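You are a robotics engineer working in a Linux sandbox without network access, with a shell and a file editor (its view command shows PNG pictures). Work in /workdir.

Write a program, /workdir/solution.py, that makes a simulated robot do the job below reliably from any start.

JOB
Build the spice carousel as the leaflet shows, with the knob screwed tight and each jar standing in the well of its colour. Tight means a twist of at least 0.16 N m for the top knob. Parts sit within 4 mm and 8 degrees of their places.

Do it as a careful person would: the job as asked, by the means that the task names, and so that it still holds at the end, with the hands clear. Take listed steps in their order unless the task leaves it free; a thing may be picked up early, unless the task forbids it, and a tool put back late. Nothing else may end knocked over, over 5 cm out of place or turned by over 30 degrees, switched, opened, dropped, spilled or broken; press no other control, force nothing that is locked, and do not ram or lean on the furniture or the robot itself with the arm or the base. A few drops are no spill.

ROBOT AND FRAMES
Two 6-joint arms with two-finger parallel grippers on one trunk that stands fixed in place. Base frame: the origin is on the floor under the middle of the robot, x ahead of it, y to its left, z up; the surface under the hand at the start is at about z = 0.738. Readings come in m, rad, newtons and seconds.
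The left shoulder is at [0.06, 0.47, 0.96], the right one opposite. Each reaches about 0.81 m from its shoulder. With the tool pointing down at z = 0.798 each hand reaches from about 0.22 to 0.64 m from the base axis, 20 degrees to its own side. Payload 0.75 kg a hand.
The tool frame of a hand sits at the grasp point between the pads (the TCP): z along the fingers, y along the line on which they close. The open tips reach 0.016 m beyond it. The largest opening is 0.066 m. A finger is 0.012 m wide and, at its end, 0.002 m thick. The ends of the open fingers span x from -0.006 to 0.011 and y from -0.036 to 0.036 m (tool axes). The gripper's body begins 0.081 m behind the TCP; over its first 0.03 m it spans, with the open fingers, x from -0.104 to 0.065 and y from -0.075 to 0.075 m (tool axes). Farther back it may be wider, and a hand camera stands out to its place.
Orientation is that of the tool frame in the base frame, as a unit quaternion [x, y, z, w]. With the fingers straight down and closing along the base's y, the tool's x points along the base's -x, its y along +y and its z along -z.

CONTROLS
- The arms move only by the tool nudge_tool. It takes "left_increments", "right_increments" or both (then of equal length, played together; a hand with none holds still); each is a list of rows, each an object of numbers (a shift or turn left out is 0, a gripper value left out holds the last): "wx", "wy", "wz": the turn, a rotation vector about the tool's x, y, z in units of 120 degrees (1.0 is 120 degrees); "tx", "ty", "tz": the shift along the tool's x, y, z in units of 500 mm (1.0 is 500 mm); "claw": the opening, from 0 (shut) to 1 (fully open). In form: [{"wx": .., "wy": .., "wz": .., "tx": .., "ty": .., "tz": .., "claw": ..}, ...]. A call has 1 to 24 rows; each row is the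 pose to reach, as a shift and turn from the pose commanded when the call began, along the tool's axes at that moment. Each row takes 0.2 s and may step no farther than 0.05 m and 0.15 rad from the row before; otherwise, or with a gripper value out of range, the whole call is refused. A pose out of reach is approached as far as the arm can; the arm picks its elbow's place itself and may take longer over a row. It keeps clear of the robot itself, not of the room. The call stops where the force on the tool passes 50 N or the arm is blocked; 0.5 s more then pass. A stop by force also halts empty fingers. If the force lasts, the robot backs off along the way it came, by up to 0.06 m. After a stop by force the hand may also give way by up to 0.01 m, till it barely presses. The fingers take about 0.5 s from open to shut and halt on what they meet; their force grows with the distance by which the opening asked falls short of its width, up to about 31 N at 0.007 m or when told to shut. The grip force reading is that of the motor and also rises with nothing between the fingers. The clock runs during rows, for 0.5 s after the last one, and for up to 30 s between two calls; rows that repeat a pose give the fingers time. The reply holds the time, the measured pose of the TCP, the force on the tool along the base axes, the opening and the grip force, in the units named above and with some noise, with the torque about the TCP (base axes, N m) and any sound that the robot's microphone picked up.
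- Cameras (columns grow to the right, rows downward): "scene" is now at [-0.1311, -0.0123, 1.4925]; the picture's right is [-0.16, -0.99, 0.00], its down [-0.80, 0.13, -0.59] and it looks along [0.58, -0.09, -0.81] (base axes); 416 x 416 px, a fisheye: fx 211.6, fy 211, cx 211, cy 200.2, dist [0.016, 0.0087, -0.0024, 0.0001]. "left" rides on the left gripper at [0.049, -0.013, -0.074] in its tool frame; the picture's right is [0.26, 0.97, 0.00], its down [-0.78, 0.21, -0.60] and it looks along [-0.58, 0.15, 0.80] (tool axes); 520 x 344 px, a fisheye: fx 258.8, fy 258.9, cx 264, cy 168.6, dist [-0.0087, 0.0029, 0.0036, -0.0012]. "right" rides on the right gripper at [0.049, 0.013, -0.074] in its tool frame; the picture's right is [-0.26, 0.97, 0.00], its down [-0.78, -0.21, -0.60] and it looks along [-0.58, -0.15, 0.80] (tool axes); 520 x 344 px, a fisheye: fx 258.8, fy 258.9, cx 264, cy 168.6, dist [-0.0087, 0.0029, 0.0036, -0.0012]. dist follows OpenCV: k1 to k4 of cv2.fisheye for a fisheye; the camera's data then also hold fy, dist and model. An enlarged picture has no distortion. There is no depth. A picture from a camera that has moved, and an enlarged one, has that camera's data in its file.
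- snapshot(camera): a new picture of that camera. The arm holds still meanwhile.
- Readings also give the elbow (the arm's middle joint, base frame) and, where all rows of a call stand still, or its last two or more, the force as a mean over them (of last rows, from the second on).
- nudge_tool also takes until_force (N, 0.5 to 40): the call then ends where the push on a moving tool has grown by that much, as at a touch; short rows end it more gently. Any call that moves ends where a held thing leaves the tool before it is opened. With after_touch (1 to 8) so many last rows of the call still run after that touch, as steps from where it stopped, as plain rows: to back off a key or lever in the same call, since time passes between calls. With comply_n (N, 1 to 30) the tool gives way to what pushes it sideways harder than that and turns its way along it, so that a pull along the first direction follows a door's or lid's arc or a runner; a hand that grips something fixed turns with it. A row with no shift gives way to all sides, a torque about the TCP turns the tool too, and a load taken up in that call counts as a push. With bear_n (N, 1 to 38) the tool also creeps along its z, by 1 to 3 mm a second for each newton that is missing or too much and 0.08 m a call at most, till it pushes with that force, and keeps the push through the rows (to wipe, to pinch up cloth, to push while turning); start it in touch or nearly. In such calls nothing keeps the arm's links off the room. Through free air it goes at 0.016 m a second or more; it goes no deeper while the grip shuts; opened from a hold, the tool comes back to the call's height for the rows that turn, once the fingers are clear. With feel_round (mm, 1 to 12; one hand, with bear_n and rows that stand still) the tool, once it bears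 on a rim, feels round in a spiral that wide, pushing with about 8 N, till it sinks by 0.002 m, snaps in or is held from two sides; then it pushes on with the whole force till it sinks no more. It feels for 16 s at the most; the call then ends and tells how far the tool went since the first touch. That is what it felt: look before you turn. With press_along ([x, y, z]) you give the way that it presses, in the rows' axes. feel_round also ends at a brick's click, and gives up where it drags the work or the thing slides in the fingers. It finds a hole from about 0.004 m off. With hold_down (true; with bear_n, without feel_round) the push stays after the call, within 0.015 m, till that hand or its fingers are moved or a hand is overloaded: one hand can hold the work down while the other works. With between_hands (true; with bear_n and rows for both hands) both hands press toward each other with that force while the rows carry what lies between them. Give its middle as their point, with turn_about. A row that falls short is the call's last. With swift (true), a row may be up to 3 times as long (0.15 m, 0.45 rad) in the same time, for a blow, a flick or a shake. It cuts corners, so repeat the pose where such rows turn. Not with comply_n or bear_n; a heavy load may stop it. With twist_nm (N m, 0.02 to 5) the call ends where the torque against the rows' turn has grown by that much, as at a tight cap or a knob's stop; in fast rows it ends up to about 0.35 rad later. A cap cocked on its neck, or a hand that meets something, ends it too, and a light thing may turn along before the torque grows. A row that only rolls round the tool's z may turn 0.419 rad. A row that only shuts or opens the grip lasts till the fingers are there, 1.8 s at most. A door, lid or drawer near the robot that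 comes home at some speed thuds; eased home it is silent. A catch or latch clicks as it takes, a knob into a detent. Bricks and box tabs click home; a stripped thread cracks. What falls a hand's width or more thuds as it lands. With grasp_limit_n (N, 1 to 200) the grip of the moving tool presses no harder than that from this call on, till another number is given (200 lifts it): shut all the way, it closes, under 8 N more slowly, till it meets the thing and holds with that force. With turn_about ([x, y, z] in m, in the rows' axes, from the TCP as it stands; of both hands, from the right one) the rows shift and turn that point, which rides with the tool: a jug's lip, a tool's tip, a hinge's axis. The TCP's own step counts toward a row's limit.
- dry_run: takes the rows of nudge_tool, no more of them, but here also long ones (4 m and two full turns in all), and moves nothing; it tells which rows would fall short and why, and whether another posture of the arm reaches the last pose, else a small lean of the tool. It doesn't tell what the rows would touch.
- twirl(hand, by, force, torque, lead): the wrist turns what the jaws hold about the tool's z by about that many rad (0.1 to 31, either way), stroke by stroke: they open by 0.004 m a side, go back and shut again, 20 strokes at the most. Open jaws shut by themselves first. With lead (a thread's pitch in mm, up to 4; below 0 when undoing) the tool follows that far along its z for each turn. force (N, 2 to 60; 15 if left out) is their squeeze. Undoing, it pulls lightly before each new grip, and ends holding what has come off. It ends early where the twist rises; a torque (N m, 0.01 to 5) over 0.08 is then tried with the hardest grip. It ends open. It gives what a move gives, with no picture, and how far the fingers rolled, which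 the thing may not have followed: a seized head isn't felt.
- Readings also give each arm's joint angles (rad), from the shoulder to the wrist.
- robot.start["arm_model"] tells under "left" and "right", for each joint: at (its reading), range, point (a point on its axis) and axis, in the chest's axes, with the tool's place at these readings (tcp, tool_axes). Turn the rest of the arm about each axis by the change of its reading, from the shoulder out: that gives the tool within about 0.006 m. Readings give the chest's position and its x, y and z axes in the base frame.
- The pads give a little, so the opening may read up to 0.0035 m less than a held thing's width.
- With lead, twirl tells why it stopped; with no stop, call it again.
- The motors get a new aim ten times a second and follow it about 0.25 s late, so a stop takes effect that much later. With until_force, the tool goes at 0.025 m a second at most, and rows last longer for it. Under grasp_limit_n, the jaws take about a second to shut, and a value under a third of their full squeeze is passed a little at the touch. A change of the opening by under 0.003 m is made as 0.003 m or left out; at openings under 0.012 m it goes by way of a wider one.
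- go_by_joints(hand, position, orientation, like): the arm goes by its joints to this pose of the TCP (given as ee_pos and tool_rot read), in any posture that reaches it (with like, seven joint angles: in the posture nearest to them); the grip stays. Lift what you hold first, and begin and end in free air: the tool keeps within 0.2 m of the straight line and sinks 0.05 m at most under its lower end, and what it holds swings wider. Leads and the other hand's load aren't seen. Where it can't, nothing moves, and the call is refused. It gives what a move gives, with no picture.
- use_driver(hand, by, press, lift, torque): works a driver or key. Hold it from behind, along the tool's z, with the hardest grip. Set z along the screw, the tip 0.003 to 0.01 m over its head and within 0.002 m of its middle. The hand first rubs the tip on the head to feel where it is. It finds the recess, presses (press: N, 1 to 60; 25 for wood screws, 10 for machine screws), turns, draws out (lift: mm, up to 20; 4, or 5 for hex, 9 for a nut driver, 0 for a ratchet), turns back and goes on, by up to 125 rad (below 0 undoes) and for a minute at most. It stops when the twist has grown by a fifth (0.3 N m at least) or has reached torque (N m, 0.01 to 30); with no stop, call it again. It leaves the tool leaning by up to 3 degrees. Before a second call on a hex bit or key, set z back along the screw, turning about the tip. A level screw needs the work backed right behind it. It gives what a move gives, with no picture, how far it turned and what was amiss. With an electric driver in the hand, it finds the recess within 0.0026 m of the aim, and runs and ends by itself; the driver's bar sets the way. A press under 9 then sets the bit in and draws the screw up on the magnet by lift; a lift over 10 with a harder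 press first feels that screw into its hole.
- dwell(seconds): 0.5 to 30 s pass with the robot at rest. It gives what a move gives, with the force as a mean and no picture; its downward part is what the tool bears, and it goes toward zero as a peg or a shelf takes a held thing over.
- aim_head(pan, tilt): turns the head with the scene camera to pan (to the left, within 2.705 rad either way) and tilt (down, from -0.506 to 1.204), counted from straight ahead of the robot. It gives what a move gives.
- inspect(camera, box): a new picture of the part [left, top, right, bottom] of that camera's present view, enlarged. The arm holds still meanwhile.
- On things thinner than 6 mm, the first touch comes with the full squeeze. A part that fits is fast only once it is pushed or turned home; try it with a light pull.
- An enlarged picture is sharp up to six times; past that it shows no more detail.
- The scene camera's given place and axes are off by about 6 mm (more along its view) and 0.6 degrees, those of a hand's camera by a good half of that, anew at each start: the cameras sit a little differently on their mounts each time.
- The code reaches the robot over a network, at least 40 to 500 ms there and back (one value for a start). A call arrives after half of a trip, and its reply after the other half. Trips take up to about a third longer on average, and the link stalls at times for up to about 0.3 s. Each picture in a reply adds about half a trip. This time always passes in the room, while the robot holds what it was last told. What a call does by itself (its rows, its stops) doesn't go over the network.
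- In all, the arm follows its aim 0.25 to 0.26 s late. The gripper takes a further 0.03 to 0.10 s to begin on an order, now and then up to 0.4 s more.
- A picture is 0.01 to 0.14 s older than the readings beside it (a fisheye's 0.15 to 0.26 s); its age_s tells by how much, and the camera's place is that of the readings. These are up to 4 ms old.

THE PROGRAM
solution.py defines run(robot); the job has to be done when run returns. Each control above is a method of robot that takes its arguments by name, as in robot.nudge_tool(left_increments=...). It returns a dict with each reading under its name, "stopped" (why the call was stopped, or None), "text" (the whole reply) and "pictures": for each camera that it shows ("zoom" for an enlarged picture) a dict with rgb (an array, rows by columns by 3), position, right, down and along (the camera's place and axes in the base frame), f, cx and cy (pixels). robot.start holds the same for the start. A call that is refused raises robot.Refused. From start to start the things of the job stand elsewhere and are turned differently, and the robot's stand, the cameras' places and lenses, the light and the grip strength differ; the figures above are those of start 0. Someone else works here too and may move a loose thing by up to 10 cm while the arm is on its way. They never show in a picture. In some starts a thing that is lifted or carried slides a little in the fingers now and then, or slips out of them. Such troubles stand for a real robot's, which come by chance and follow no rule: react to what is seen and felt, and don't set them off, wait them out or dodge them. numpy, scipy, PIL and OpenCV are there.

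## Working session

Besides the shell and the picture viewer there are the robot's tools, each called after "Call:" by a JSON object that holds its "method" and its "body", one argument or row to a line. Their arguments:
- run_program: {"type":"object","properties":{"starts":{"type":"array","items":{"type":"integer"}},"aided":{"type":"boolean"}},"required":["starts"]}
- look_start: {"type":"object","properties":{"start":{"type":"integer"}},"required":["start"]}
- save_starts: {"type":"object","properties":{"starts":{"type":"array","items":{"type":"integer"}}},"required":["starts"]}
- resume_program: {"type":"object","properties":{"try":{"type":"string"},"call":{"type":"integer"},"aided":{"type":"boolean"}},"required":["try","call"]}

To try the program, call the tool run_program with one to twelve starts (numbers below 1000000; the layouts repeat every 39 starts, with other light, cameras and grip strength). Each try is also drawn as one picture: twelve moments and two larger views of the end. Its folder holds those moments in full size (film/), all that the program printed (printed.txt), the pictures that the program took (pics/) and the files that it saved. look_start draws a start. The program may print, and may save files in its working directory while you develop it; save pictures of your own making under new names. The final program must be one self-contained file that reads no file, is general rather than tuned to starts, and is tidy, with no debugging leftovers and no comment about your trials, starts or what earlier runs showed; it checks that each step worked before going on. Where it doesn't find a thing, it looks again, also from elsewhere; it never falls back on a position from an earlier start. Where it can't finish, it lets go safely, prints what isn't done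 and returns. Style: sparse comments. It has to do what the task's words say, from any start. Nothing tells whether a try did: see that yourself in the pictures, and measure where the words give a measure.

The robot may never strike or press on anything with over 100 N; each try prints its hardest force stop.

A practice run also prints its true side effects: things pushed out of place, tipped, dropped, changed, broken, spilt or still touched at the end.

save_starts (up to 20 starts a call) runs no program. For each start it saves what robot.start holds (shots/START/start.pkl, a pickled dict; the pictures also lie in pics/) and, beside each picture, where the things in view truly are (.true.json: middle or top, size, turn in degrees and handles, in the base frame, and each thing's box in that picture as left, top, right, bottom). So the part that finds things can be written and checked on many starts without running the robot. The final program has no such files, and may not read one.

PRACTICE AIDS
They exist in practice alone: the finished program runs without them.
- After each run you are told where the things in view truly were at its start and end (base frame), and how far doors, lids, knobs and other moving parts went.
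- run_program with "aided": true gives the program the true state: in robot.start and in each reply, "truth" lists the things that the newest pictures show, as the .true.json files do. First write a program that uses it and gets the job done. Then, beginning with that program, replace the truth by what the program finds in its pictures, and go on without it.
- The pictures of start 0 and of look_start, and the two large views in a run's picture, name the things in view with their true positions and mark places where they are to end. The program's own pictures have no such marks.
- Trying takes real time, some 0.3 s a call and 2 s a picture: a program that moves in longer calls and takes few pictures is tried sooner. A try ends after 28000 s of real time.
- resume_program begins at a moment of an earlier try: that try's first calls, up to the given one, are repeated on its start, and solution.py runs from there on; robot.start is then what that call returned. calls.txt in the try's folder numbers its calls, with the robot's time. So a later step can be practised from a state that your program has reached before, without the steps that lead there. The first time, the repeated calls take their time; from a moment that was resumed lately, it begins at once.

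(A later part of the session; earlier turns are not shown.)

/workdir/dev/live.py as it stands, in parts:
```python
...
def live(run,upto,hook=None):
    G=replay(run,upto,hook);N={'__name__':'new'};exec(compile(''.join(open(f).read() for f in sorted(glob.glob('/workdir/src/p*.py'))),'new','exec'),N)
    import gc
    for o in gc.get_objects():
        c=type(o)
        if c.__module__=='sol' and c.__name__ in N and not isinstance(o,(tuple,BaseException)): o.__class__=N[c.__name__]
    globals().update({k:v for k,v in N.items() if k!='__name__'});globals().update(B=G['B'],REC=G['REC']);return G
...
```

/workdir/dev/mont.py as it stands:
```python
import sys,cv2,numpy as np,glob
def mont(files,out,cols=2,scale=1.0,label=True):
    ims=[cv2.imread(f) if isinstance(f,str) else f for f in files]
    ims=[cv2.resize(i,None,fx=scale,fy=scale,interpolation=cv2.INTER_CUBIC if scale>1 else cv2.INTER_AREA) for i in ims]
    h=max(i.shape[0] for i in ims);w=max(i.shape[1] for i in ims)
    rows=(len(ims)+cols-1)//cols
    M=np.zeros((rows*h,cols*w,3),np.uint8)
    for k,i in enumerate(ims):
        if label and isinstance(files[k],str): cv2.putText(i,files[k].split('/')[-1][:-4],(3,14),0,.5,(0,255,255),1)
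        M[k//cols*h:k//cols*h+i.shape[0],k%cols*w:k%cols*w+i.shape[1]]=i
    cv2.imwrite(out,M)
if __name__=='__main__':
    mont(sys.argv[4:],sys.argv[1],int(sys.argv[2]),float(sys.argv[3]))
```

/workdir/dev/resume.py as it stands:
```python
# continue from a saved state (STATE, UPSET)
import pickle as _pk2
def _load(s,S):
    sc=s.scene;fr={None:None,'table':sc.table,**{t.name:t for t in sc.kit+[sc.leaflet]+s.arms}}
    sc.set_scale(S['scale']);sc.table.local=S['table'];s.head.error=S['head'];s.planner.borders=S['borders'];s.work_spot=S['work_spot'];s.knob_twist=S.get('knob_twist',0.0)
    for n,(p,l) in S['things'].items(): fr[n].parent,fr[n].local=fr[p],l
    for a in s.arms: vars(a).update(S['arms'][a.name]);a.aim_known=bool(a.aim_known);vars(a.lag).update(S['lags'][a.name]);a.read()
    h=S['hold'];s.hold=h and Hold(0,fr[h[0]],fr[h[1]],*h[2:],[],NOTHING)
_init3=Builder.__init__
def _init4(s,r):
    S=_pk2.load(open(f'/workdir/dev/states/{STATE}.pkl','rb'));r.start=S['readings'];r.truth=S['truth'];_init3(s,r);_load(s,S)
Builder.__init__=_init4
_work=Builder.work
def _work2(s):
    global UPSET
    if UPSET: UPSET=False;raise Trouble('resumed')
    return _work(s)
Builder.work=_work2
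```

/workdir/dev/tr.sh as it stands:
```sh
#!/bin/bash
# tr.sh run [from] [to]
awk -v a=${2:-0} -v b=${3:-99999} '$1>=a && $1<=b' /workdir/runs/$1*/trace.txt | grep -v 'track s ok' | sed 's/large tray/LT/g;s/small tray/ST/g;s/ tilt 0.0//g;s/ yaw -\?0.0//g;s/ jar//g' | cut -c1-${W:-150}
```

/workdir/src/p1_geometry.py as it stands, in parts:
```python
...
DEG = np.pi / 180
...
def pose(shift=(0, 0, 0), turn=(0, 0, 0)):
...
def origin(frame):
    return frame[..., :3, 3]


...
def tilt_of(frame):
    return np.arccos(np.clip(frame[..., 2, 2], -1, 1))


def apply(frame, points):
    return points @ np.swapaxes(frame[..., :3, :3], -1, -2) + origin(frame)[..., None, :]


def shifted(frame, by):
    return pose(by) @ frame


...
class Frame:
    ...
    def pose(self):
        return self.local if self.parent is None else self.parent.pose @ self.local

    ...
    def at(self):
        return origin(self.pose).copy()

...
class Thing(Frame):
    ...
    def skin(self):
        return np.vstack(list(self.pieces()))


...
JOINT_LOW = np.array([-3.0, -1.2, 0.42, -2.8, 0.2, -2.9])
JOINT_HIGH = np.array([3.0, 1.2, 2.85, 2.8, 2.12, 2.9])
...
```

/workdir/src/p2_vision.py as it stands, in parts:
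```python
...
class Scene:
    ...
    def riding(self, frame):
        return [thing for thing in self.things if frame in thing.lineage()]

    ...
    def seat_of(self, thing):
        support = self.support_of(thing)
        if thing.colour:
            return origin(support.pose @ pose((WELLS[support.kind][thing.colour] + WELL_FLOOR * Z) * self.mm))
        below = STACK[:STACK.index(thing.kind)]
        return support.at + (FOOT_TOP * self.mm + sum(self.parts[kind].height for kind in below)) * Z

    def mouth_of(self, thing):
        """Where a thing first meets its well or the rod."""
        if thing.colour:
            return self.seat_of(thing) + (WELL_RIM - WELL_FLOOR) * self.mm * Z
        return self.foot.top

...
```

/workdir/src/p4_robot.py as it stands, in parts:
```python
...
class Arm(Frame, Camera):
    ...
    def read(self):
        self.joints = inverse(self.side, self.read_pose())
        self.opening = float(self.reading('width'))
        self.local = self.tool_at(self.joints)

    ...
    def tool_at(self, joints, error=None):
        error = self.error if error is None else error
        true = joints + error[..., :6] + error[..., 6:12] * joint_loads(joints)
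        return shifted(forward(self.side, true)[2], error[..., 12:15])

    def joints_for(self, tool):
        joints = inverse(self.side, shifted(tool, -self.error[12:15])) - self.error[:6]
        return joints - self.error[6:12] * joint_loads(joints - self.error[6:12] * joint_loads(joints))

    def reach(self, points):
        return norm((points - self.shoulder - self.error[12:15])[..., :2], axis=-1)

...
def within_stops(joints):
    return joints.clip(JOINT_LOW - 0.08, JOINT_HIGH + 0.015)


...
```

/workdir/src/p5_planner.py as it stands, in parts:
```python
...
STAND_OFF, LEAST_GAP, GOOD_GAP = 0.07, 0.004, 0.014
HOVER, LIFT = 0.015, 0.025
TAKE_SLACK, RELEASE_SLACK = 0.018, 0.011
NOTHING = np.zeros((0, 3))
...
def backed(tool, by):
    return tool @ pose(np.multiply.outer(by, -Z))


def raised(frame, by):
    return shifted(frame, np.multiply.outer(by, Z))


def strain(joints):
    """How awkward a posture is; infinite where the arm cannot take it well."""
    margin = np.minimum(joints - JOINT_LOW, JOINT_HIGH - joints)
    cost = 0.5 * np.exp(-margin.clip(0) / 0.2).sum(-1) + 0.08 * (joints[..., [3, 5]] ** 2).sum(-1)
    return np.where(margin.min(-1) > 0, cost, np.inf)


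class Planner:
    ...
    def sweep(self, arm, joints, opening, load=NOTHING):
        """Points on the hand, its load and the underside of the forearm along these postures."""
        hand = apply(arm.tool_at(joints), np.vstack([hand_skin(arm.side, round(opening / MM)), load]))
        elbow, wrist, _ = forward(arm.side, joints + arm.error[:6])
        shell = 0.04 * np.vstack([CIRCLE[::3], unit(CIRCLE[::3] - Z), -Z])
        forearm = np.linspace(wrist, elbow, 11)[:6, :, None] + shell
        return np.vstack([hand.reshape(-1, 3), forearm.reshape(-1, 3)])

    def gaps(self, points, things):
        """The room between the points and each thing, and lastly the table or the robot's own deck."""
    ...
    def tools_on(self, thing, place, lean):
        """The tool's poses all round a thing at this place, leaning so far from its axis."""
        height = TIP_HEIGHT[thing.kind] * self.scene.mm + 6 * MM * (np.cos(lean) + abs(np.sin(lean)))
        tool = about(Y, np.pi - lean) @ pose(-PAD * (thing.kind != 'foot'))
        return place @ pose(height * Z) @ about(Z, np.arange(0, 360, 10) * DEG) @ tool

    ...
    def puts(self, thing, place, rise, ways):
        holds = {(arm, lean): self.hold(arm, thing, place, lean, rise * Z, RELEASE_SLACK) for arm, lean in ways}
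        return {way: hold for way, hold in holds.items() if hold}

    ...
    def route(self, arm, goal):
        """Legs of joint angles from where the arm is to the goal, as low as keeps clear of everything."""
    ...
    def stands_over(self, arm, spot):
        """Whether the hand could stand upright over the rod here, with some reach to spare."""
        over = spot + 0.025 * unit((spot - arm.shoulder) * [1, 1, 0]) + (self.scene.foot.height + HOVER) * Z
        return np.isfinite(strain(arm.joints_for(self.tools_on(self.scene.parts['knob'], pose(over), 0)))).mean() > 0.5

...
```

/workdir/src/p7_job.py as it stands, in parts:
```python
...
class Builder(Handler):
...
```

```bash
cd /workdir; cat dev/replay.py; cat dev/trace.py; for r in 85 86 88 90; do echo == $r; grep -h 'TROUBLE\|FOUND\|MISSING\|SOUND' runs/052_start$r/trace.txt | cut -c1-160 | head -12; done
```

```text
# replay a run offline up to a call; exec this, then B=replay(run,upto)
import pickle,sys,numpy as np
sys.path.insert(0,'/workdir/dev')
from mont import mont
class _Stop(BaseException): pass
def replay(run,upto=10**6,hook=None):
    import os
    src=open(f'/workdir/runs/{run}/solution.py').read();G={'__name__':'sol'};os.chdir('/tmp');exec(compile(src,'sol','exec'),G)
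    old=pickle.load(open(f'/workdir/runs/{run}/log.pkl','rb'))
    class R:
        class Refused(Exception): pass
        def __getattr__(s,n):
            def f(**k): raise _Stop()
            return f
    G['REC']=G['_Rec'](R(),old,upto);G['HOOK']=hook
    try: G['_run'](G['REC'])
    except _Stop: pass
    except Exception as e: print(repr(e))
    os.chdir('/workdir')
    return G
import cv2
def draw(sc,v,things=None,z=1):
    im=cv2.resize(v.image,None,fx=z,fy=z,interpolation=cv2.INTER_CUBIC).clip(0,255).astype(np.uint8)[...,::-1].copy()
    for _,t,o in sc.outlines([v],things or sc.things):
        off,cl=v.nearest_edges(o,2)
        for p,g in zip(o.pixels,cl*(abs(off)<1.5)):
            x,y=np.round((p+.5)*z-.5).astype(int);im[y:y+1+(z>1),x:x+1+(z>1)]=(0,255,0) if g>.5 else (255,0,255)
    return im

# ---- dev trace
_NAMES={'carousel foot':'foot','thrust bearing':'bearing','wooden column':'column','large carousel tray':'large tray','small carousel tray':'small tray','top knob':'knob'}
_NAMES.update({s+' jar':c+' jar' for s,c in zip('paprika turmeric oregano cumin ginger cayenne sumac cloves nutmeg'.split(),LOWER+UPPER)})
_TF=None;_DEPTH=[0];HOOK=None
def _tr(*a):
    global _TF
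    _TF=_TF or open('trace.txt','w')
    print(len(REC.log),' '*_DEPTH[0]+' '.join(' '.join(map(str,a)).split()).replace('[ ','[').replace(' ]',']'),file=_TF,flush=True)
def _truth(t):
    for k,v in REC.truth.items():
        if _NAMES.get(k)==getattr(t,'name','-'): return f"|T {((t.middle-v['centre'])*1e3).round(1)} {v['tilt']}"
    return ''
def _desc(x):
    if isinstance(x,(Thing,Arm)): return x.name
    if isinstance(x,Hold): return f'{x.thing.name} {x.arm.name} lean {x.lean/DEG:.0f} at {origin(x.place).round(3).tolist()} cost {x.cost:.1f}'
    return ''
def _wrap(cls,name):
    f=getattr(cls,name,None)
    if not f: return
    def g(s,*a,**k):
        _tr(name,*map(_desc,a));_DEPTH[0]+=1
        try: return f(s,*a,**k)
        except Trouble as e:
            if not getattr(e,'told',0): e.told=1;_tr('TROUBLE',e)
            raise
        finally: _DEPTH[0]-=1
    setattr(cls,name,g)
for _n in 'first_survey survey grip set_down clear_away place_foot insert slide_down work_down screw_down bring recover'.split(): _wrap(Builder,_n)
_track=Looker.track
def _track2(s,views,doubts,*a,**k):
    b={f:f.pose for f in doubts};r=_track(s,views,doubts,*a,**k);m=s.scene.match(views,s.scene.riding(next(iter(doubts))))
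    _tr('track','+'.join(sorted({v.rig.name[0] for v in views})),'ok' if r else 'LOST','m %.2f sh %.1f'%m,*[f"; {getattr(f,'name','-')} {((f.at-origin(b[f]))*1e3).round(1)} yaw {turn_of(f.pose@inv(b[f]))[2]/DEG:.1f} tilt {tilt_of(f.pose)/DEG:.1f} h {(f.at[2]-s.scene.table.at[2])*1e3:.1f} "+_truth(f) for f in doubts])
    if HOOK: HOOK(s,views,doubts)
    return r
Looker.track=_track2
_follow=Arm.follow
def _follow2(s,legs,pace=0.028,touching=False,press=0.0,**k):
    _follow(s,legs,pace,touching,press,**k)
    if touching and s.ways.any(): _tr('slide',(s.miss(s.tool_at(np.atleast_2d(legs[-1])[-1]),PAD)*1e3).round(1),'F',s.reading('wrist_force'),press or '',*[f'h {(t.at[2]-B.scene.table.at[2])*1e3:.1f} '+_truth(t) for t in B.scene.riding(s)[:1]])
Arm.follow=_follow2
_settle=Arm.settle
def _settle2(s,goal,across,along,point=PAD,*a,**k):
    n=len(REC.log);r=_settle(s,goal,across,along,point,*a,**k);_tr('settle',len(REC.log)-n,(s.miss(goal,point)*1e3).round(1));return r
Arm.settle=_settle2
_open=Arm.set_opening
def _open2(s,o,**k):
    _open(s,o,**k)
    if o==0:_tr('shut',s.opening,s.reading('gripper_force'))
Arm.set_opening=_open2
_init=Builder.__init__
def _init2(s,r):
    global B
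    B=s;_init(s,r)
Builder.__init__=_init2
_spin=Arm.spin
def _spin2(s,to,step,**k):
    r=_spin(s,to,step,**k);T=REC.truth
    if step>0.02 and step<0.3:_tr('spin',step,r,'%.2f'%(s.side*s.joints[5]),'F',s.reading('wrist_force')[2],'M',s.reading('torque')[2],*([(np.round(np.array(T[n]['centre'])*1e3).astype(int).tolist(),T[n]['yaw'],T[n]['tilt']) for n in('top knob','carousel foot')] if T else []))
    return r
Arm.spin=_spin2
_review=Looker.review
def _review2(s,views):
    _tr('review',*['%s %.2f/%.1f'%(t.name[:3],*s.scene.match(views,s.scene.riding(t))) for t in s.scene.kit if t.known]);b={t:t.local for t in s.scene.kit if t.known}
    _review(s,views)
    for t in s.scene.kit:
        if not t.known: _tr('MISSING',t.name)
        elif b.get(t) is not t.local: _tr('FOUND',t.name,t.at,'lying'*bool(t.lying),_truth(t))
Looker.review=_review2
_turn_on=Arm.turn_on
def _turn_on2(s,by):
    r=_turn_on(s,by);T=REC.truth
    _tr('turn_on',by,r,*([T[n]['yaw'] for n in('top knob','carousel foot')] if T else []));return r
Arm.turn_on=_turn_on2
_call=Link.call
def _call2(s,c,**k):
    r=_call(s,c,**k)
    for l in r['text'].split('\n'):
        if 'sound' in l or 'heard' in l or 'crack' in l or 'thud' in l: _tr('SOUND',l)
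    return r
Link.call=_call2
== 85
902   TROUBLE the left arm finds no free way
938   TROUBLE the left arm finds no free way
974   TROUBLE the left arm finds no free way
1036   TROUBLE the left arm finds no free way
1100   TROUBLE the left arm finds no free way
1163   TROUBLE the left arm finds no free way
== 86
35  TROUBLE the foot is not where it was thought to be
156  FOUND black jar [0.36 0. 0.75] |T [-2.6 -0.5 -0.4] 0
696  TROUBLE the place of the knob is out of reach
708  TROUBLE the place of the knob is out of reach
717  TROUBLE the place of the knob is out of reach
726  TROUBLE the place of the knob is out of reach
735  TROUBLE the place of the knob is out of reach
744  TROUBLE the place of the knob is out of reach
== 88
300   TROUBLE the right arm stopped: stopped in row 4 (right hand): the held thing left the tool; the commanded pose is now the measured one
314   FOUND bearing [0.32 -0.03 0.88] |T [-4.6 -1.3 3.] 7
367   TROUBLE the left arm stopped: stopped in row 3 (left hand): the held thing left the tool; the commanded pose is now the measured one
381   FOUND bearing [0.31 -0.03 0.82] |T [-4.6 -1.9 4.1] 5
1049   TROUBLE the left arm finds no free way
1085   TROUBLE the left arm finds no free way
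== 90
907   TROUBLE the right arm finds no free way
```

```bash
cd /workdir; cat src/p4_robot.py
```

```text
# ---------------------------------------------------------------- driving the robot

class Link:
    """The robot and its newest readings."""

    def __init__(self, robot):
        self.robot, self.readings = robot, dict(robot.start)

    def call(self, control, **arguments):
        try:
            reply = getattr(self.robot, control)(**arguments)
        except self.robot.Refused as refusal:
            raise Trouble(f'{control} was refused: {refusal}') from refusal
        self.readings.update(reply)
        return reply


class Camera:
    """A camera with the errors of whatever carries it."""

    def look(self):
        self.wide = self.view_of(self.link.call('snapshot', camera=self.name)['pictures'][self.name])
        return self.wide

    def enlarge(self, point, radius):
        """An enlarged picture of a ball in the last full one."""
        wide = self.wide
        half = int(np.clip(wide.focal[0] * np.arctan2(radius, norm(point - wide.at)), 22, 160))
        left, top = np.clip(wide.project(point) - half, 0, wide.size - 2 * half).astype(int).tolist()
        reply = self.link.call('inspect', camera=self.name, box=[left, top, left + 2 * half, top + 2 * half])
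        return self.view_of(reply['pictures']['zoom'])


class Head(Camera):
    name = 'scene'
    error_doubt = spread(6, 10, 0.6, 0.6)

    def __init__(self, link, arms):
        self.link, self.arms, self.error = link, arms, np.zeros(6)

    def camera_pose(self, view, error):
        return view.given @ pose(error[..., :3], error[..., 3:])

    def view_of(self, picture):
        return View(picture, self, blocks=[block for arm in self.arms for block in arm.hand() + arm.limbs()])


class Lag:
    """Learns how far each joint rests from its aim, by its load and the way it came."""
    noise = np.array([1, 1.2, 1.5, 3, 3, 3]) * 1e-3

    def __init__(self):
        self.weights = np.array([[0, -3, 0, 0], [8, -3, 1.7, -1.7], [8, -4, 0, 0],
                                 [0, -2, 0, 0], [2, -3, 0, 0], [0, -3, 0, 0]]) * 1e-3
        self.doubt = np.tile(np.diag([3e-3, 2e-3, 7e-4, 7e-4]) ** 2, (6, 1, 1))

    @staticmethod
    def features(joints, ways):
        loads = joint_loads(joints)
        return np.stack([np.ones_like(ways), ways, loads, ways * abs(loads)], -1)

    def __call__(self, joints, ways):
        return (self.features(joints, ways) * self.weights).sum(-1)

    def learn(self, joints, ways, lags, moved):
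        features, surprise = self.features(joints, ways), lags - self(joints, ways)
        self.doubt[:, 0, 0] += 5e-4 ** 2
        for k in np.flatnonzero(moved | (surprise * ways < 0)):
            reach = self.doubt[k] @ features[k]
            gain = reach / (features[k] @ reach + self.noise[k] ** 2)
            self.weights[k] += gain * surprise[k]
            self.doubt[k] -= np.outer(gain, reach)


class Arm(Frame, Camera):
    """As a frame, the true pose of the tool. The errors are those of the joints' zeros,
    their sag under load, the shoulder's place and the camera's seat."""
    error_doubt = np.r_[np.array([1.2, 1.2, 1.2, 3, 3, 3, 0, 0.05, 0.15, 0.3, 0.3, 0]) * DEG,
                        np.full(3, 6 * MM), spread(3, 4, 0.3, 0.3)]

    def __init__(self, link, name):
        super().__init__()
        self.link, self.name, self.side = link, name, 1 if name == 'right' else -1
        self.error, self.sunk, self.lag = np.zeros(len(self.error_doubt)), 0.0, Lag()
        self.error[7:9] = 0.02 * DEG, 0.15 * DEG
        self.shoulder = shoulder_of(self.side)
        self.rest = inverse(self.side, pose(self.shoulder + [0.25, 0, 0.15], np.pi * Y))
        self.lose_aim()

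    def reading(self, what):
        return np.array(self.link.readings[f'{self.name}_{what}'])

    def read_pose(self):
        return pose(self.reading('ee_pos'), Rotation.from_quat(self.reading('tool_rot')).as_rotvec())

    def read(self):
        self.joints = inverse(self.side, self.read_pose())
        self.opening = float(self.reading('width'))
        self.local = self.tool_at(self.joints)

    def lose_aim(self):
        self.read()
        self.ways, self.aim_known = np.zeros(6), False
        self.aim = self.joints - self.lag(self.joints, self.ways)

    def sink(self, by):
        """Notes that, in its present posture, the hand is so much lower than was thought."""
        self.error[14] -= by
        self.sunk += by
        self.local = self.tool_at(self.joints)

    def tool_at(self, joints, error=None):
        error = self.error if error is None else error
        true = joints + error[..., :6] + error[..., 6:12] * joint_loads(joints)
        return shifted(forward(self.side, true)[2], error[..., 12:15])

    def joints_for(self, tool):
        joints = inverse(self.side, shifted(tool, -self.error[12:15])) - self.error[:6]
        return joints - self.error[6:12] * joint_loads(joints - self.error[6:12] * joint_loads(joints))

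    def reach(self, points):
        return norm((points - self.shoulder - self.error[12:15])[..., :2], axis=-1)

    def camera_pose(self, view, error):
        seat = inv(forward(self.side, view.joints)[2]) @ view.given
        return self.tool_at(view.joints, error) @ seat @ pose(error[..., 15:18], error[..., 18:])

    def hand(self):
        return [apply(self.pose, block) for block in hand_blocks(self.side, round(self.opening / MM))]

    def limbs(self):
        elbow, wrist, _ = forward(self.side, self.joints + self.error[:6])
        cube = box(*[(-40, 40)] * 3)
        return [np.vstack([elbow + cube, end + cube]) for end in (self.shoulder, wrist)]

    def view_of(self, picture):
        return View(picture, self, self.joints, self.hand()[:-1])

    def act(self, control, **arguments):
        reply = self.link.call(control, **arguments)
        self.read()
        if reply['stopped']:
            self.lose_aim()
            raise Trouble(f'the {self.name} arm stopped: {reply["stopped"]}')
        self.aim_known &= 'out of reach' not in reply['text']
        return reply

    def look(self):
        self.act('dwell', seconds=0.8)
        return super().look()

    def send(self, aims, claw=None, **options):
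        for first in range(0, len(aims), 24):
            part = aims[first:first + 24]
            moves = inv(forward(self.side, self.aim)[2]) @ forward(self.side, part)[2]
            values = np.hstack([origin(moves) / 0.5, turn_of(moves) / (120 * DEG)])
            rows = [dict(zip(('tx', 'ty', 'tz', 'wx', 'wy', 'wz'), row)) for row in values.tolist()]
            if claw is not None:
                rows[0]['claw'] = claw
            self.act('nudge_tool', **{f'{self.name}_increments': rows}, **options)
            self.aim = part[-1]

    def follow(self, legs, pace=0.028, touching=False, press=0.0, **options):
        """Goes along legs of joint angles by `pace` metres a row, with the joints' lag made up for."""
        path = self.joints[None]
        for leg in legs:
            path = np.vstack([path, paced(self.side, np.vstack([path[-1], leg]), pace, 0.1)])
        path = path[1:]
        aims, ways, turned_at = [], self.ways, path[0]
        for here, there in zip(path, path[1:]):
            onward = np.where(abs(there - here) > 4e-4, np.sign(there - here), ways)
            if (onward != ways)[:3].any() and pace < 0.02:
                aims.append(here - self.lag(here, onward))
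            ways, turned_at = onward, np.where(onward != ways, here, turned_at)
            aims.append(there - self.lag(there, ways))
        aims = np.vstack([self.aim, aims - press * yield_per_newton(self.side, np.array(aims))])
        aims = [paced(self.side, aims[k:k + 2], 0.045, 0.135)[1:] for k in range(len(aims) - 1)]
        self.send(np.vstack(aims), **options)
        self.ways, moved = ways, (self.joints - turned_at) * ways > 2e-3
        if touching:
            return
        if self.aim_known:
            self.lag.learn(self.joints, ways, self.joints - self.aim, moved)
        else:
            self.aim = np.where(moved, self.joints - self.lag(self.joints, ways), self.aim)

    def line(self, goal):
        """Joint angles along the straight way to this pose of the tool, as near as the joints allow."""
        move = inv(self.pose) @ goal
        shares = np.linspace(0, 1, 2 + int(norm(origin(move)) / 0.01 + norm(turn_of(move)) / 0.05))[1:, None]
        return within_stops(self.joints_for(self.pose @ pose(shares * origin(move), shares * turn_of(move))))

    def slide(self, goal, pace=0.008, touching=False):
        self.follow([self.line(goal)], pace, touching)

    def haul(self, goal, lift):
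        """Drags a heavy thing while bearing `lift` newtons of it, aiming ahead by as much as the joints give way."""
        start, way, lead = self.pose, self.miss(goal), np.zeros(3)
        self.relax(-lift)
        for share in np.r_[np.arange(0, 1, 0.01 / norm(way))[1:], np.ones(8)]:
            tool = shifted(start, share * way)
            joints = within_stops(self.joints_for(shifted(tool, lead)))
            aim = joints - self.lag(joints, self.ways) + lift * yield_per_newton(self.side, joints)
            self.send(paced(self.side, np.array([self.aim, aim]), 0.005, 0.1)[1:])
            miss = self.miss(tool) * [1, 1, 0]
            if share == 1 and norm(miss) < 5 * MM:
                return
            lead = np.clip(lead + min(0.4 * norm(miss), 6 * MM) * unit(miss), -0.06, 0.06)

    def miss(self, goal, point=PAD):
        return (apply(goal, point[None]) - apply(self.pose, point[None]))[0]

    def trim(self, point, shift):
        """Shifts a point of the tool a little sideways by the waist and the wrist, which stick least."""
        shares = np.array([0.4, 0, 0, 1, 1, 0])
        spots = apply(self.tool_at(self.joints + 1e-6 * np.eye(7, 6)), point[None])[:, 0, :2]
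        slopes = (spots[:6] - spots[6]).T / 1e-6 * shares
        self.follow([self.joints + shares * np.linalg.solve(slopes.T @ slopes + 1e-3 * np.eye(6), shift[:2] @ slopes)])

    def settle(self, goal, across, along, point=PAD, tries=3):
        """Goes on till this point of the tool is so near its goal, across and along the vertical."""
        self.slide(goal)
        for _ in range(tries):
            miss = self.miss(goal, point)
            if abs(miss[2]) > along or norm(miss[:2]) > 4 * MM:
                self.slide(goal)
            elif norm(miss[:2]) > across:
                self.trim(point, miss)
        if norm(self.miss(goal, point) * [1, 1, 0.5]) > 5 * MM:
            raise Trouble(f'the {self.name} hand is held up')

    def relax(self, press=0.0):
        """Stops pushing on whatever the hand touches, but for this force downward."""
        self.ways = np.zeros(6)
        self.follow([self.joints], touching=True, press=press)

    def spin(self, to, step, **options):
        """Turns the last joint alone, clockwise for a growing angle; tells whether a twist stopped it."""
        aims = np.tile(self.aim, (2 + int(abs(self.side * to - self.aim[5]) / step), 1))
        aims[:, 5] = np.linspace(self.aim[5], self.side * to, len(aims))
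        try:
            self.send(aims[1:], **options)
        except Trouble as trouble:
            if 'torque grew' not in str(trouble):
                raise
            self.aim = self.joints
            return True
        return False

    def turn_on(self, by):
        """Turns clockwise a little, and returns the twist that the wrist then bears."""
        self.spin(self.side * self.aim[5] + by, 0.015)
        self.act('dwell', seconds=0.8)
        return self.reading('torque')[2]

    def set_opening(self, opening):
        self.send(np.tile(self.aim, (3, 1)), float(np.clip(opening / FULL_OPENING, 0, 1)))

    def find_aim(self):
        """Gives the motors a known aim again; the hand has to be in free air."""
        tool = forward(self.side, self.aim)[2]
        self.act('go_by_joints', hand=self.name, position=origin(tool).tolist(),
                 orientation=Rotation.from_matrix(tool[:3, :3]).as_quat().tolist(),
                 like=np.insert(self.aim, 2, 0).tolist())
        self.aim_known = True


def within_stops(joints):
    return joints.clip(JOINT_LOW - 0.08, JOINT_HIGH + 0.015)


def paced(side, corners, shift, turn):
    """A path of joint angles cut into even steps of at most this shift and turn."""
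    fine = np.vstack([np.linspace(here, there, 2 + int(abs(there - here).max() / 0.05))[:-1]
                      for here, there in zip(corners, corners[1:])] + [corners[-1]])
    tools = forward(side, fine)[2]
    moves = inv(tools[:-1]) @ tools[1:]
    costs = np.max([norm(origin(moves), axis=1) / shift, norm(turn_of(moves), axis=1) / turn,
                    abs(np.diff(fine, axis=0)).max(1) / turn], 0)
    spent = np.r_[0, np.cumsum(costs + 1e-9)]
    steps = np.linspace(0, spent[-1], 2 + int(spent[-1]))
    return np.column_stack([np.interp(steps, spent, joint) for joint in fine.T])
```

```bash
cd /workdir; (python3 dev/snap.py 052_start85 902 938 > /tmp/a.txt 2>&1; python3 dev/snap.py 052_start88 1049 >> /tmp/a.txt 2>&1 ) & (python3 dev/snap.py 052_start86 696 >/tmp/b.txt 2>&1; python3 dev/snap.py 052_start90 907 >> /tmp/b.txt 2>&1); wait; tail -n3 /tmp/a.txt /tmp/b.txt; dev/tr.sh 052_start85 880 940 | grep -v "track\|review" | head -30; echo; dev/tr.sh 052_start88 1025 1090 | grep -v "track\|review"; echo; dev/tr.sh 052_start90 880 915 | grep -v "track\|review"
```

```text
==> /tmp/a.txt <==
Looking again, since the left arm stopped: stopped in row 3 (left hand): the held thing left the tool; the commanded pose is now the measured one.
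Looking again, since the left arm finds no free way.
saved 1049

==> /tmp/b.txt <==
saved 696
Looking again, since the right arm finds no free way.
saved 907
880   slide [-0.2 -1.4 -2.] F [0.4 2.3 4.5] h 127.0 |T [-1.3 0.4 -0.9] 0
887 bring pink
887  grip pink left lean 27 at [0.433, 0.144, 0.733] cost 0.3
894   settle 1 [1. 1.2 0.6]
897   settle 1 [0.3 1. 0.]
898   settle 1 [-0.5 1.4 -0.7]
899   shut 0.0394 33.5
902  insert pink left lean 27 at [0.418, -0.09, 0.86] cost 1.7
902   TROUBLE the left arm finds no free way
902 recover
903  survey
913  set_down pink left lean 27 at [0.41, 0.268, 0.733] cost 0.7
919   slide [-0.6 0.1 -0.7] F [0.4 -1.8 4.9] h 0.7 |T [-0.4 0.8 -0.2] 0
924 bring pink
924  grip pink left lean 27 at [0.41, 0.268, 0.733] cost 0.7
930   settle 1 [-0.3 0.6 -0.3]
933   settle 1 [-0.2 1. -0.1]
934   settle 1 [-1.4 0.6 -0.7]
935   shut 0.0394 32.8
938  insert pink left lean 27 at [0.418, -0.09, 0.86] cost 2.0
938   TROUBLE the left arm finds no free way
938 recover
939  survey

1026   settle 1 [0.3 0.3 0.6]
1027   slide [1.3 0.9 -1.5] F [1. -5.3 6.5] h 128.1 |T [-6.2 -0.8 1.3] 1
1034 bring pink
1034  grip pink left lean 14 at [0.399, 0.298, 0.74] cost 0.2
1041   settle 1 [0.8 2. -0.1]
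1044   settle 1 [0.9 0. 1.3]
1045   settle 1 [0.1 0.1 -0.3]
1046   shut 0.0403 24.0
1049  insert pink left lean 14 at [0.33, -0.079, 0.867] cost 1.0
1049   TROUBLE the left arm finds no free way
1049 recover
1050  survey
1060  set_down pink left lean 14 at [0.398, 0.292, 0.74] cost 0.5
1066   slide [0.1 -0.6 -0.3] F [0.1 -0.8 3.5] h 0.3 |T [-5. 0.6 2.5] 0
1071 bring pink
1071  grip pink left lean 14 at [0.399, 0.291, 0.74] cost 0.5
1077   settle 1 [-1.4 0.3 -1.8]
1080   settle 1 [-0.6 -0.3 0.]
1081   settle 1 [-0.6 0. -0.7]
1082   shut 0.0403 24.1
1085  insert pink left lean 14 at [0.332, -0.08, 0.867] cost 1.3
1085   TROUBLE the left arm finds no free way
1085 recover
1086  survey

884   settle 3 [0.1 0.2 -2.3]
885   slide [0.2 -0.5 -0.1] F [4.1 8.9 8.4] h 140.2 |T [-1.3 0.2 -1.5] 0
892 bring black
892  grip black right lean 27 at [0.612, -0.164, 0.736] cost 0.2
899   settle 1 [2.3 -1. 0.7]
902   settle 1 [0.1 -0.8 -0.9]
903   settle 1 [-0.3 -0.5 -2.2]
904   shut 0.0439 22.1
907  insert black right lean 27 at [0.352, 0.09, 0.877] cost 0.9
907   TROUBLE the right arm finds no free way
907 recover
908  survey
```

```bash
cd /workdir; cat dev/load.py; cat > dev/st.py <<'EOF'
# exec; B=state('run_call') with the present source
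import pickle,glob,numpy as np
np.set_printoptions(precision=3,suppress=True,linewidth=200)
for _f in sorted(glob.glob('/workdir/src/p*.py')): exec(compile(open(_f).read(),_f,'exec'))
_s=open('/workdir/dev/resume.py').read();exec(_s[_s.index('def _load'):_s.index('_init3')])
def state(name):
    S=pickle.load(open(f'/workdir/dev/states/{name}.pkl','rb'))
    class R: start=S['readings']
    B=Builder(R);_load(B,S);B.truth=S['truth'];return B
EOF
cat > /tmp/t.py <<'EOF'
exec(open('/workdir/dev/st.py').read())
for n in ('052_start85_902','052_start85_938','052_start88_1049','052_start90_907'):
    B=state(n);sc,pl,h=B.scene,B.planner,B.hold;t,arm=h.thing,h.arm
    seat=sc.seat_of(t);rise=sc.mouth_of(t)[2]+HOVER-seat[2]
    put=pl.puts(t,pose(seat),rise,[(arm,h.lean)])[arm,h.lean]
    goal=within_stops(arm.joints_for(shifted(put.tool, sc.mouth_of(t) + HOVER * Z - origin(put.place))))
    held, others = sc.riding(arm), sc.others(arm)
    load = np.vstack([NOTHING] + [apply(inv(arm.pose) @ thing.pose, thing.skin()) for thing in held])
    print(n,'cost',put.cost,'goal',goal,'held tilt at goal',tilt_of(put.tool@t.local)/DEG,'off',(origin(put.tool@t.local)-seat)*1e3)
    names=[o.name for o in others]+['table']
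    for dz in (0,.01,.02,.03,.04,.06,.08,.1):
        j=arm.joints_for(raised(arm.tool_at(goal),dz))
        g=pl.gaps(pl.sweep(arm,j.clip(JOINT_LOW,JOINT_HIGH)[None],arm.opening,load),others)
        print(' ',dz,strain(j),{a:round(b*1e3,1) for a,b in zip(names,g) if b<.012})
    try: pl.route(arm,goal);print('ok')
    except Trouble as e: print(e)
print(JOINT_LOW,JOINT_HIGH)
EOF
python3 /tmp/t.py | sed 's/np.float64//g'
```

```text
import pickle,time,sys,glob,os
for _f in sorted(glob.glob('/workdir/src/p[0-9]*.py')): exec(compile(open(_f).read(),_f,'exec'))
np.set_printoptions(precision=2,suppress=True,linewidth=220)
NAMES={'carousel foot':'foot','thrust bearing':'bearing','wooden column':'column','large carousel tray':'large tray','small carousel tray':'small tray','top knob':'knob'}
NAMES.update({s+' jar':c+' jar' for s,c in zip('paprika turmeric oregano cumin ginger cayenne sumac cloves nutmeg'.split(),LOWER+UPPER)})
def tpose(t): return pose([*t['centre'][:2],t['foot_top_z'][0]],Z*(t['yaw']-90)*DEG)
def readlog(run):
    st,log=pickle.load(open(f'/workdir/runs/{run}/log.pkl','rb'))
    T={}
    for r in [st]+[e[2] for e in log if not isinstance(e[2],str)]:
        for t in r.get('truth',[]):
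            if t['name'] in NAMES: T.setdefault(NAMES[t['name']],t)
    return st,log,T
def views_of(run):
    st,log,T=readlog(run)
    class R: start=st
    link=Link(R);cams={'left':Arm(link,'left'),'right':Arm(link,'right')};cams['scene']=Head(link,list(cams.values()));V=[]
    for n,k,r in log:
        link.readings.update(r);cams['left'].read();cams['right'].read()
        if n in('snapshot','inspect'): V.append(cams[k['camera']].view_of(r['pictures']['zoom' if n=='inspect' else k['camera']]))
    return cams,V,T
def draw(sc,v,things=None,z=1):
    im=cv2.resize(v.image,None,fx=z,fy=z,interpolation=cv2.INTER_CUBIC).clip(0,255).astype(np.uint8)[...,::-1].copy()
    for _,t,o in sc.outlines([v],things or sc.things):
        off,cl=v.nearest_edges(o,2)
        for p,g in zip(o.pixels,cl*(abs(off)<1.5)):
            x,y=np.round((p+.5)*z-.5).astype(int);im[y:y+1+(z>1),x:x+1+(z>1)]=(0,255,0) if g>.5 else (255,0,255)
    return im
sys.path.insert(0,'/workdir/dev')
from mont import mont
052_start85_902 cost 1.717013220699455 goal [ 1.026  0.926  0.529 -0.095  1.245  0.121] held tilt at goal 0.09460023048975673 off [-1.081  1.35  -0.46 ]
  0 0.4250773402342497 {'small tray': (11.4), 'knob': (9.4)}
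  0.01 0.5442224282820977 {'small tray': (11.4), 'knob': (9.7)}
  0.02 inf {'small tray': (4.4), 'knob': (4.0)}
  0.03 inf {'foot': (-1.0), 'column': (-7.9), 'small tray': (-9.8), 'knob': (4.7), 'blue jar': (8.8), 'orange jar': (-9.2), 'black jar': (-3.6)}
  0.04 inf {'foot': (0.5), 'column': (-8.0), 'small tray': (-7.9), 'knob': (2.9), 'orange jar': (-5.0), 'black jar': (-1.8)}
  0.06 inf {'foot': (-0.4), 'column': (2.4), 'small tray': (-5.6), 'knob': (0.4), 'orange jar': (-5.8), 'purple jar': (5.8), 'black jar': (5.3)}
  0.08 inf {'foot': (-4.5), 'small tray': (-13.3), 'knob': (-4.1), 'orange jar': (-2.2), 'purple jar': (1.2)}
  0.1 inf {'foot': (-2.7), 'small tray': (-11.4), 'knob': (-4.7), 'orange jar': (-2.1), 'purple jar': (-2.1)}
the left arm finds no free way
052_start85_938 cost 1.729958446372078 goal [ 1.026  0.926  0.528 -0.095  1.246  0.12 ] held tilt at goal 0.09440246153561696 off [-0.926  1.233 -0.045]
  0 0.4271839663394487 {'small tray': (11.5), 'knob': (9.4)}
  0.01 0.5476134739818334 {'small tray': (11.5), 'knob': (9.7)}
  0.02 inf {'small tray': (4.2), 'knob': (3.8)}
  0.03 inf {'foot': (-0.9), 'column': (-8.2), 'small tray': (-9.6), 'knob': (4.5), 'blue jar': (8.6), 'orange jar': (-9.2), 'black jar': (-3.5)}
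  0.04 inf {'foot': (0.5), 'column': (-8.0), 'small tray': (-7.8), 'knob': (2.8), 'orange jar': (-5.1), 'black jar': (-1.8)}
  0.06 inf {'foot': (-0.6), 'column': (2.8), 'small tray': (-5.7), 'knob': (0.3), 'orange jar': (-5.8), 'purple jar': (6.1), 'black jar': (5.3)}
  0.08 inf {'foot': (-4.3), 'small tray': (-13.1), 'knob': (-4.5), 'orange jar': (-2.4), 'purple jar': (1.5)}
  0.1 inf {'foot': (-2.9), 'small tray': (-11.6), 'knob': (-4.7), 'orange jar': (-2.4), 'purple jar': (-1.7)}
the left arm finds no free way
052_start88_1049 cost 0.9501306210754716 goal [ 1.142  0.864  0.577 -0.095  1.435  0.067] held tilt at goal 0.32044379062130507 off [-0.045  0.917  1.063]
  0 0.33912699011180764 {'knob': (10.6)}
  0.01 0.43598245821822473 {'knob': (10.7)}
  0.02 0.619499047447366 {'knob': (10.4)}
  0.03 inf {'foot': (-2.1), 'small tray': (-11.0), 'knob': (-1.4), 'orange jar': (8.3), 'black jar': (10.7)}
  0.04 inf {'foot': (-2.7), 'column': (0.0), 'small tray': (-9.8), 'knob': (2.5), 'orange jar': (-2.9), 'black jar': (2.9)}
  0.06 inf {'foot': (2.0), 'small tray': (-6.9), 'knob': (-4.4), 'orange jar': (-0.5), 'purple jar': (9.4), 'black jar': (10.4)}
  0.08 inf {'foot': (-1.4), 'small tray': (-10.3), 'knob': (-3.3), 'orange jar': (0.2), 'purple jar': (4.2)}
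  0.1 inf {'foot': (-0.9), 'small tray': (-9.8), 'knob': (-3.7), 'orange jar': (-0.6), 'purple jar': (-0.5)}
the left arm finds no free way
052_start90_907 cost 0.9454579265832946 goal [ 0.972  0.814  0.654  0.368  1.319 -0.777] held tilt at goal 0.7829404553950373 off [ 0.169 -1.832 -1.217]
  0 0.2964496911099416 {'knob': (11.5)}
  0.01 0.3457097885592935 {'knob': (11.5)}
  0.02 0.424846876393249 {'knob': (11.2)}
  0.03 0.5686656846552012 {'knob': (11.0)}
  0.04 inf {'small tray': (3.3), 'knob': (4.2)}
  0.06 inf {'foot': (1.9), 'small tray': (-7.8), 'knob': (-0.7)}
  0.08 inf {'foot': (2.6), 'small tray': (-7.1), 'knob': (-1.5)}
  0.1 inf {'foot': (2.4), 'small tray': (-7.3), 'knob': (-3.0)}
the right arm finds no free way
[-3.   -1.2   0.42 -2.8   0.2  -2.9 ] [3.   1.2  2.85 2.8  2.12 2.9 ]
```

```bash
cd /workdir; dev/tr.sh 052_start86 660 700 | tail -12; cat > /tmp/t.py <<'EOF'
exec(open('/workdir/dev/st.py').read())
B=state('052_start86_696');sc,pl=B.scene,B.planner;t=sc.parts['knob']
seat=sc.seat_of(t);rise=sc.mouth_of(t)[2]+HOVER-seat[2]
print(seat,rise,sc.mm,[(k,round((v.at[2]-sc.seat_of(v)[2])*1e3,1)) for k,v in sc.parts.items() if k!='foot' and v.parent is sc.foot])
others=sc.others(t);names=[o.name for o in others]+['table']
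for arm in B.arms:
    tools=pl.tools_on(t,pose(seat),0)[:,None]
    empty = arm.joints_for(backed(tools, np.linspace(0, STAND_OFF, 4)))
    print(arm.name,arm.reach(seat),pl.stands_over(arm,sc.foot.at),pl.stands_over(arm,B.work_spot),np.isfinite(strain(empty)).sum(0))
    k=np.argmin(strain(empty).max(1));print(empty[k])
    g=pl.gaps(pl.sweep(arm,empty[k],t.grip_width+RELEASE_SLACK),others);print({a:round(b*1e3,1) for a,b in zip(names,g) if b<.012})
EOF
python3 /tmp/t.py | sed 's/np.float64//g'; grep -n "def seat_of" -A32 src/p2_vision.py
```

```text
684  slide_down right ST
685   slide [-1.6 0.5 -1.2] F [-0.2 0.4 1.2] h 183.1 |T [-2.1 -0.7 0.5] 0
686   slide [-1. 0.1 -1.7] F [0.9 1.8 2.2] h 166.8 |T [-1.7 -0.4 0.2] 0
687   slide [-0.8 -0.6 -0.8] F [-0.1 0.8 1.] h 149.5 |T [-2. -0.7 0.] 0
688   slide [-1. -0.2 -0.6] F [0.4 1. 0.6] h 132.2 |T [-1.8 -0.1 -0.4] 0
689   slide [-1.1 -0.3 -1.7] F [-0.2 1. 3.5] h 119.8 |T [-2.6 0.1 0.2] 0
696  track r+s ok m 0.73 sh 3.0 ; foot [-0.3 0. -2.9] h -0.9 |T [-2.7 -0.8 -1.6] 0 ; LT [-0.3 0. -2.9] yaw -0.2 h 29.0 |T [-2.7 -0.8 -0.2] 0 ; ST [-0.
696 bring knob
696  TROUBLE the place of the knob is out of reach
696 recover
698  slide [-0.6 0.7 -0.9] F [1. 2.3 -4.]
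698  survey
[ 0.371 -0.029  0.937] 0.027639933180500953 0.0009432785955597874 [('bearing', (-0.9)), ('large tray', (1.5)), ('column', (2.4)), ('small tray', (1.9))]
left 0.5835682684544524 False False [0 0 0 0]
[[0.999 1.035 0.202 0.062 1.86  1.027]
 [0.999 1.    0.202 0.062 1.895 1.027]
 [0.999 0.966 0.202 0.062 1.93  1.027]
 [0.999 0.932 0.202 0.062 1.963 1.027]]
{'foot': (8.1), 'small tray': (0.6)}
right 0.5418266391979999 False True [33 33 33  0]
[[0.951 0.715 0.815 0.007 1.614 0.92 ]
 [0.951 0.727 0.715 0.007 1.702 0.92 ]
 [0.951 0.758 0.579 0.007 1.807 0.92 ]
 [0.951 0.854 0.314 0.007 1.976 0.92 ]]
{'small tray': (7.8)}
140:    def seat_of(self, thing):
141-        support = self.support_of(thing)
142-        if thing.colour:
143-            return origin(support.pose @ pose((WELLS[support.kind][thing.colour] + WELL_FLOOR * Z) * self.mm))
144-        below = STACK[:STACK.index(thing.kind)]
145-        return support.at + (FOOT_TOP * self.mm + sum(self.parts[kind].height for kind in below)) * Z
146-
147-    def mouth_of(self, thing):
148-        """Where a thing first meets its well or the rod."""
149-        if thing.colour:
150-            return self.seat_of(thing) + (WELL_RIM - WELL_FLOOR) * self.mm * Z
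151-        return self.foot.top
152-
153-    def trays_on(self, frame):
154-        return [thing for thing in self.riding(frame) if thing.kind in WELLS]
155-
156-    def freedom(self, thing, slip, rise=0):
157-        """The doubts of a thing that may have slid by `slip` mm, and of the trays that turn on it."""
158-        doubts = {thing: spread(slip, rise, yaw=5)[[2, 1, 0, 5, 4, 3]] if thing.lying else spread(slip, rise)}
159-        for tray in self.trays_on(thing):
160-            doubts[tray] = doubts.get(tray, 0) + spread(yaw=4)
161-        return doubts
162-
163-    def hidden(self, points, eye, things):
164-        out = np.zeros(len(points), bool)
165-        rays = unit(points - eye)
166-        for thing in things:
167-            to = thing.middle - eye
168-            near = ~out & (to @ to - (rays @ to) ** 2 < thing.bulk ** 2)
169-            if near.any():
170-                out[near] = thing.hides(points[near], eye)
171-        return out
172-
```

```bash
cd /workdir; grep -n "^def inverse" -A32 src/p1_geometry.py; ls shots/0 shots/0/pics | head -20; python3 - <<'EOF'
import json
t=json.load(open('/workdir/shots/0/pics/000_scene.true.json'))
print(type(t), str(t)[:700])
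EOF
grep -l "work_spots" dev/*.py; grep -h "place_foot" -A14 runs/052_start86/trace.txt | cut -c1-130 | grep -v "settle\|track" | head -20; grep "track.*; foot" runs/052_start86/trace.txt | cut -c1-100 | awk '{print}' | grep -v "track s" | head -12
```

```text
353:def inverse(side, tool):
354-    reach = origin(tool) - HAND * axis_of(tool) - shoulder_of(side)
355-    length, heading = norm(reach, axis=-1), bearing_of(reach)
356-    bend = np.arccos(np.clip((length ** 2 - UPPER_ARM ** 2 - FOREARM ** 2) / (2 * UPPER_ARM * FOREARM), -1, 1))
357-    lift = np.arccos(reach[..., 2] / length) - np.arctan2(FOREARM * np.sin(bend), UPPER_ARM + FOREARM * np.cos(bend))
358-    wrist = about(Y, -lift - bend) @ about(Z, -heading) @ tool
359-    return np.stack([side * heading, lift - ELBOW_OFFSET, bend + ELBOW_OFFSET,
360-                     side * np.arctan2(wrist[..., 1, 2], wrist[..., 0, 2]), tilt_of(wrist),
361-                     side * np.arctan2(wrist[..., 2, 1], -wrist[..., 2, 0])], -1)
362-
363-
364-def joint_loads(joints):
365-    """Roughly the torque of the arm's own weight on each joint."""
366-    _, shoulder, elbow, roll, pitch, _ = np.moveaxis(joints, -1, 0)
367-    slope = shoulder + elbow
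368-    hand = np.sin(slope) * np.cos(pitch) + np.cos(slope) * np.sin(pitch) * np.cos(roll)
369-    loads = np.zeros_like(joints)
370-    loads[..., 2] = 3.4 * np.sin(slope) + 0.6 * hand
371-    loads[..., 1] = 6.2 * np.sin(shoulder + ELBOW_OFFSET) + loads[..., 2]
372-    loads[..., 3] = -0.6 * np.sin(slope) * np.sin(pitch) * np.sin(roll)
373-    loads[..., 4] = 0.6 * (np.cos(slope) * np.sin(pitch) + np.sin(slope) * np.cos(pitch) * np.cos(roll))
374-    return loads
375-
376-
377-def yield_per_newton(side, joints):
378-    """How far each joint gives way to a push on the fingers from below."""
379-    tools = forward(side, joints[..., None, :] + 1e-6 * np.eye(7, 6))[2]
380-    heights = (origin(tools) + 0.01 * axis_of(tools))[..., 2]
381-    return (heights[..., :6] - heights[..., 6:]) / 1e-6 / JOINT_STIFFNESS
382-
383-
shots/0:
pics
start.pkl

shots/0/pics:
000_left.json
000_left.png
000_left.true.json
000_right.json
000_right.png
000_right.true.json
000_scene.json
000_scene.png
000_scene.true.json
<class 'dict'> {'time_s': 0.0, 'things': [{'name': 'carousel foot', 'centre': [0.467, -0.098, 0.85], 'size': [0.135, 0.135, 0.223], 'yaw': -1.0, 'tilt': 0, 'foot_top_z': [0.738, 0.961], 'box': [196, 154, 225, 203]}, {'name': 'thrust bearing', 'centre': [0.664, -0.144, 0.743], 'size': [0.042, 0.042, 0.01], 'yaw': -122.0, 'tilt': 0, 'foot_top_z': [0.738, 0.749]}, {'name': 'wooden column', 'centre': [0.458, -0.339, 0.77], 'size': [0.028, 0.028, 0.064], 'yaw': 70.0, 'tilt': 0, 'foot_top_z': [0.738, 0.802], 'box': [257, 175, 266, 188]}, {'name': 'paprika jar', 'centre': [0.287, 0.285, 0.773], 'size': [0.043, 0.043, 0.07], 'yaw': -64.0, 'tilt': 0, 'foot_top_z': [0.738, 0.808], 'box': [116, 223, 132, 240]}, {'nam
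dev/t12.py
156 place_foot
156  clear_away blue jar
156   grip blue jar right lean 14 at [0.356, -0.097, 0.746] cost 0.1
170    shut 0.0382 31.3
173   set_down blue jar right lean 14 at [0.494, -0.2, 0.746] cost 0.1
179    slide [0.1 -0.4 -0.2] F [2.9 1.9 9.3] h 0.2 |T [-1.1 0.4 -1.1] 1
216   track l ok m 0.83 sh 0.8 ; foot [-1.1 -3.1 2.] yaw -0.0 tilt 0.0 h 2.0 |T [-3. -3.5 1.3] 0
219   track l ok m 0.81 sh 0.7 ; foot [-0. 0.6 -0.2] yaw -0.0 tilt 0.0 h -0.2 |T [-3. -2.9 -0.9] 0
244  track l ok m 0.81 sh 0.7 ; foot [-0.6 -1.9 1.3] yaw -0.0 tilt 0.0 h 1.3 |T [-4.2 -4.6 0.6] 0
270   track l ok m 0.90 sh 0.1 ; foot [0.2 1. -0.3] yaw -0.0 tilt 0.0 h -0.3 |T [-4. -3.6 -1.] 0
398  track l+s ok m 0.82 sh 3.5 ; foot [1.5 2.2 2.5] yaw -0.0 tilt 0.0 h 2.1 |T [-3.6 -0.5 1.4] 0 ; 
418   track l LOST m 0.00 sh 0.0 ; foot [0. 0. 0.] yaw -0.0 tilt 0.0 h 2.1 |T [-3.6 -0.5 1.4] 0
443  track l+s ok m 0.60 sh 1.2 ; foot [-0.4 -0.2 -0.3] yaw -0.0 tilt 0.0 h 1.8 |T [-3.5 -4.5 1.1] 0
464   track l ok m 0.81 sh 0.5 ; foot [0.2 1.9 -1.3] yaw -0.0 tilt 0.0 h 0.5 |T [-3.3 -2.6 -0.2] 0 ;
474  track l+s ok m 0.71 sh 3.3 ; foot [1.6 1.6 -2.3] yaw -0.0 tilt 0.0 h -1.9 |T [-1.8 -1. -2.6] 0 
496   track r ok m 0.87 sh 0.6 ; foot [-0.6 0.1 1.3] yaw -0.0 tilt 0.0 h -0.6 |T [-2.3 -0.9 -1.3] 0 
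511  track r+s ok m 0.79 sh 5.7 ; foot [-0.2 0.5 -0.5] yaw -0.0 tilt 0.0 h -1.0 |T [-2.5 -0.4 -1.7] 
535   track l ok m 0.78 sh 1.0 ; foot [-1.4 -0.6 0.] yaw -0.0 tilt 0.0 h -1.0 |T [-3.9 -1. -1.7] 0 ;
```

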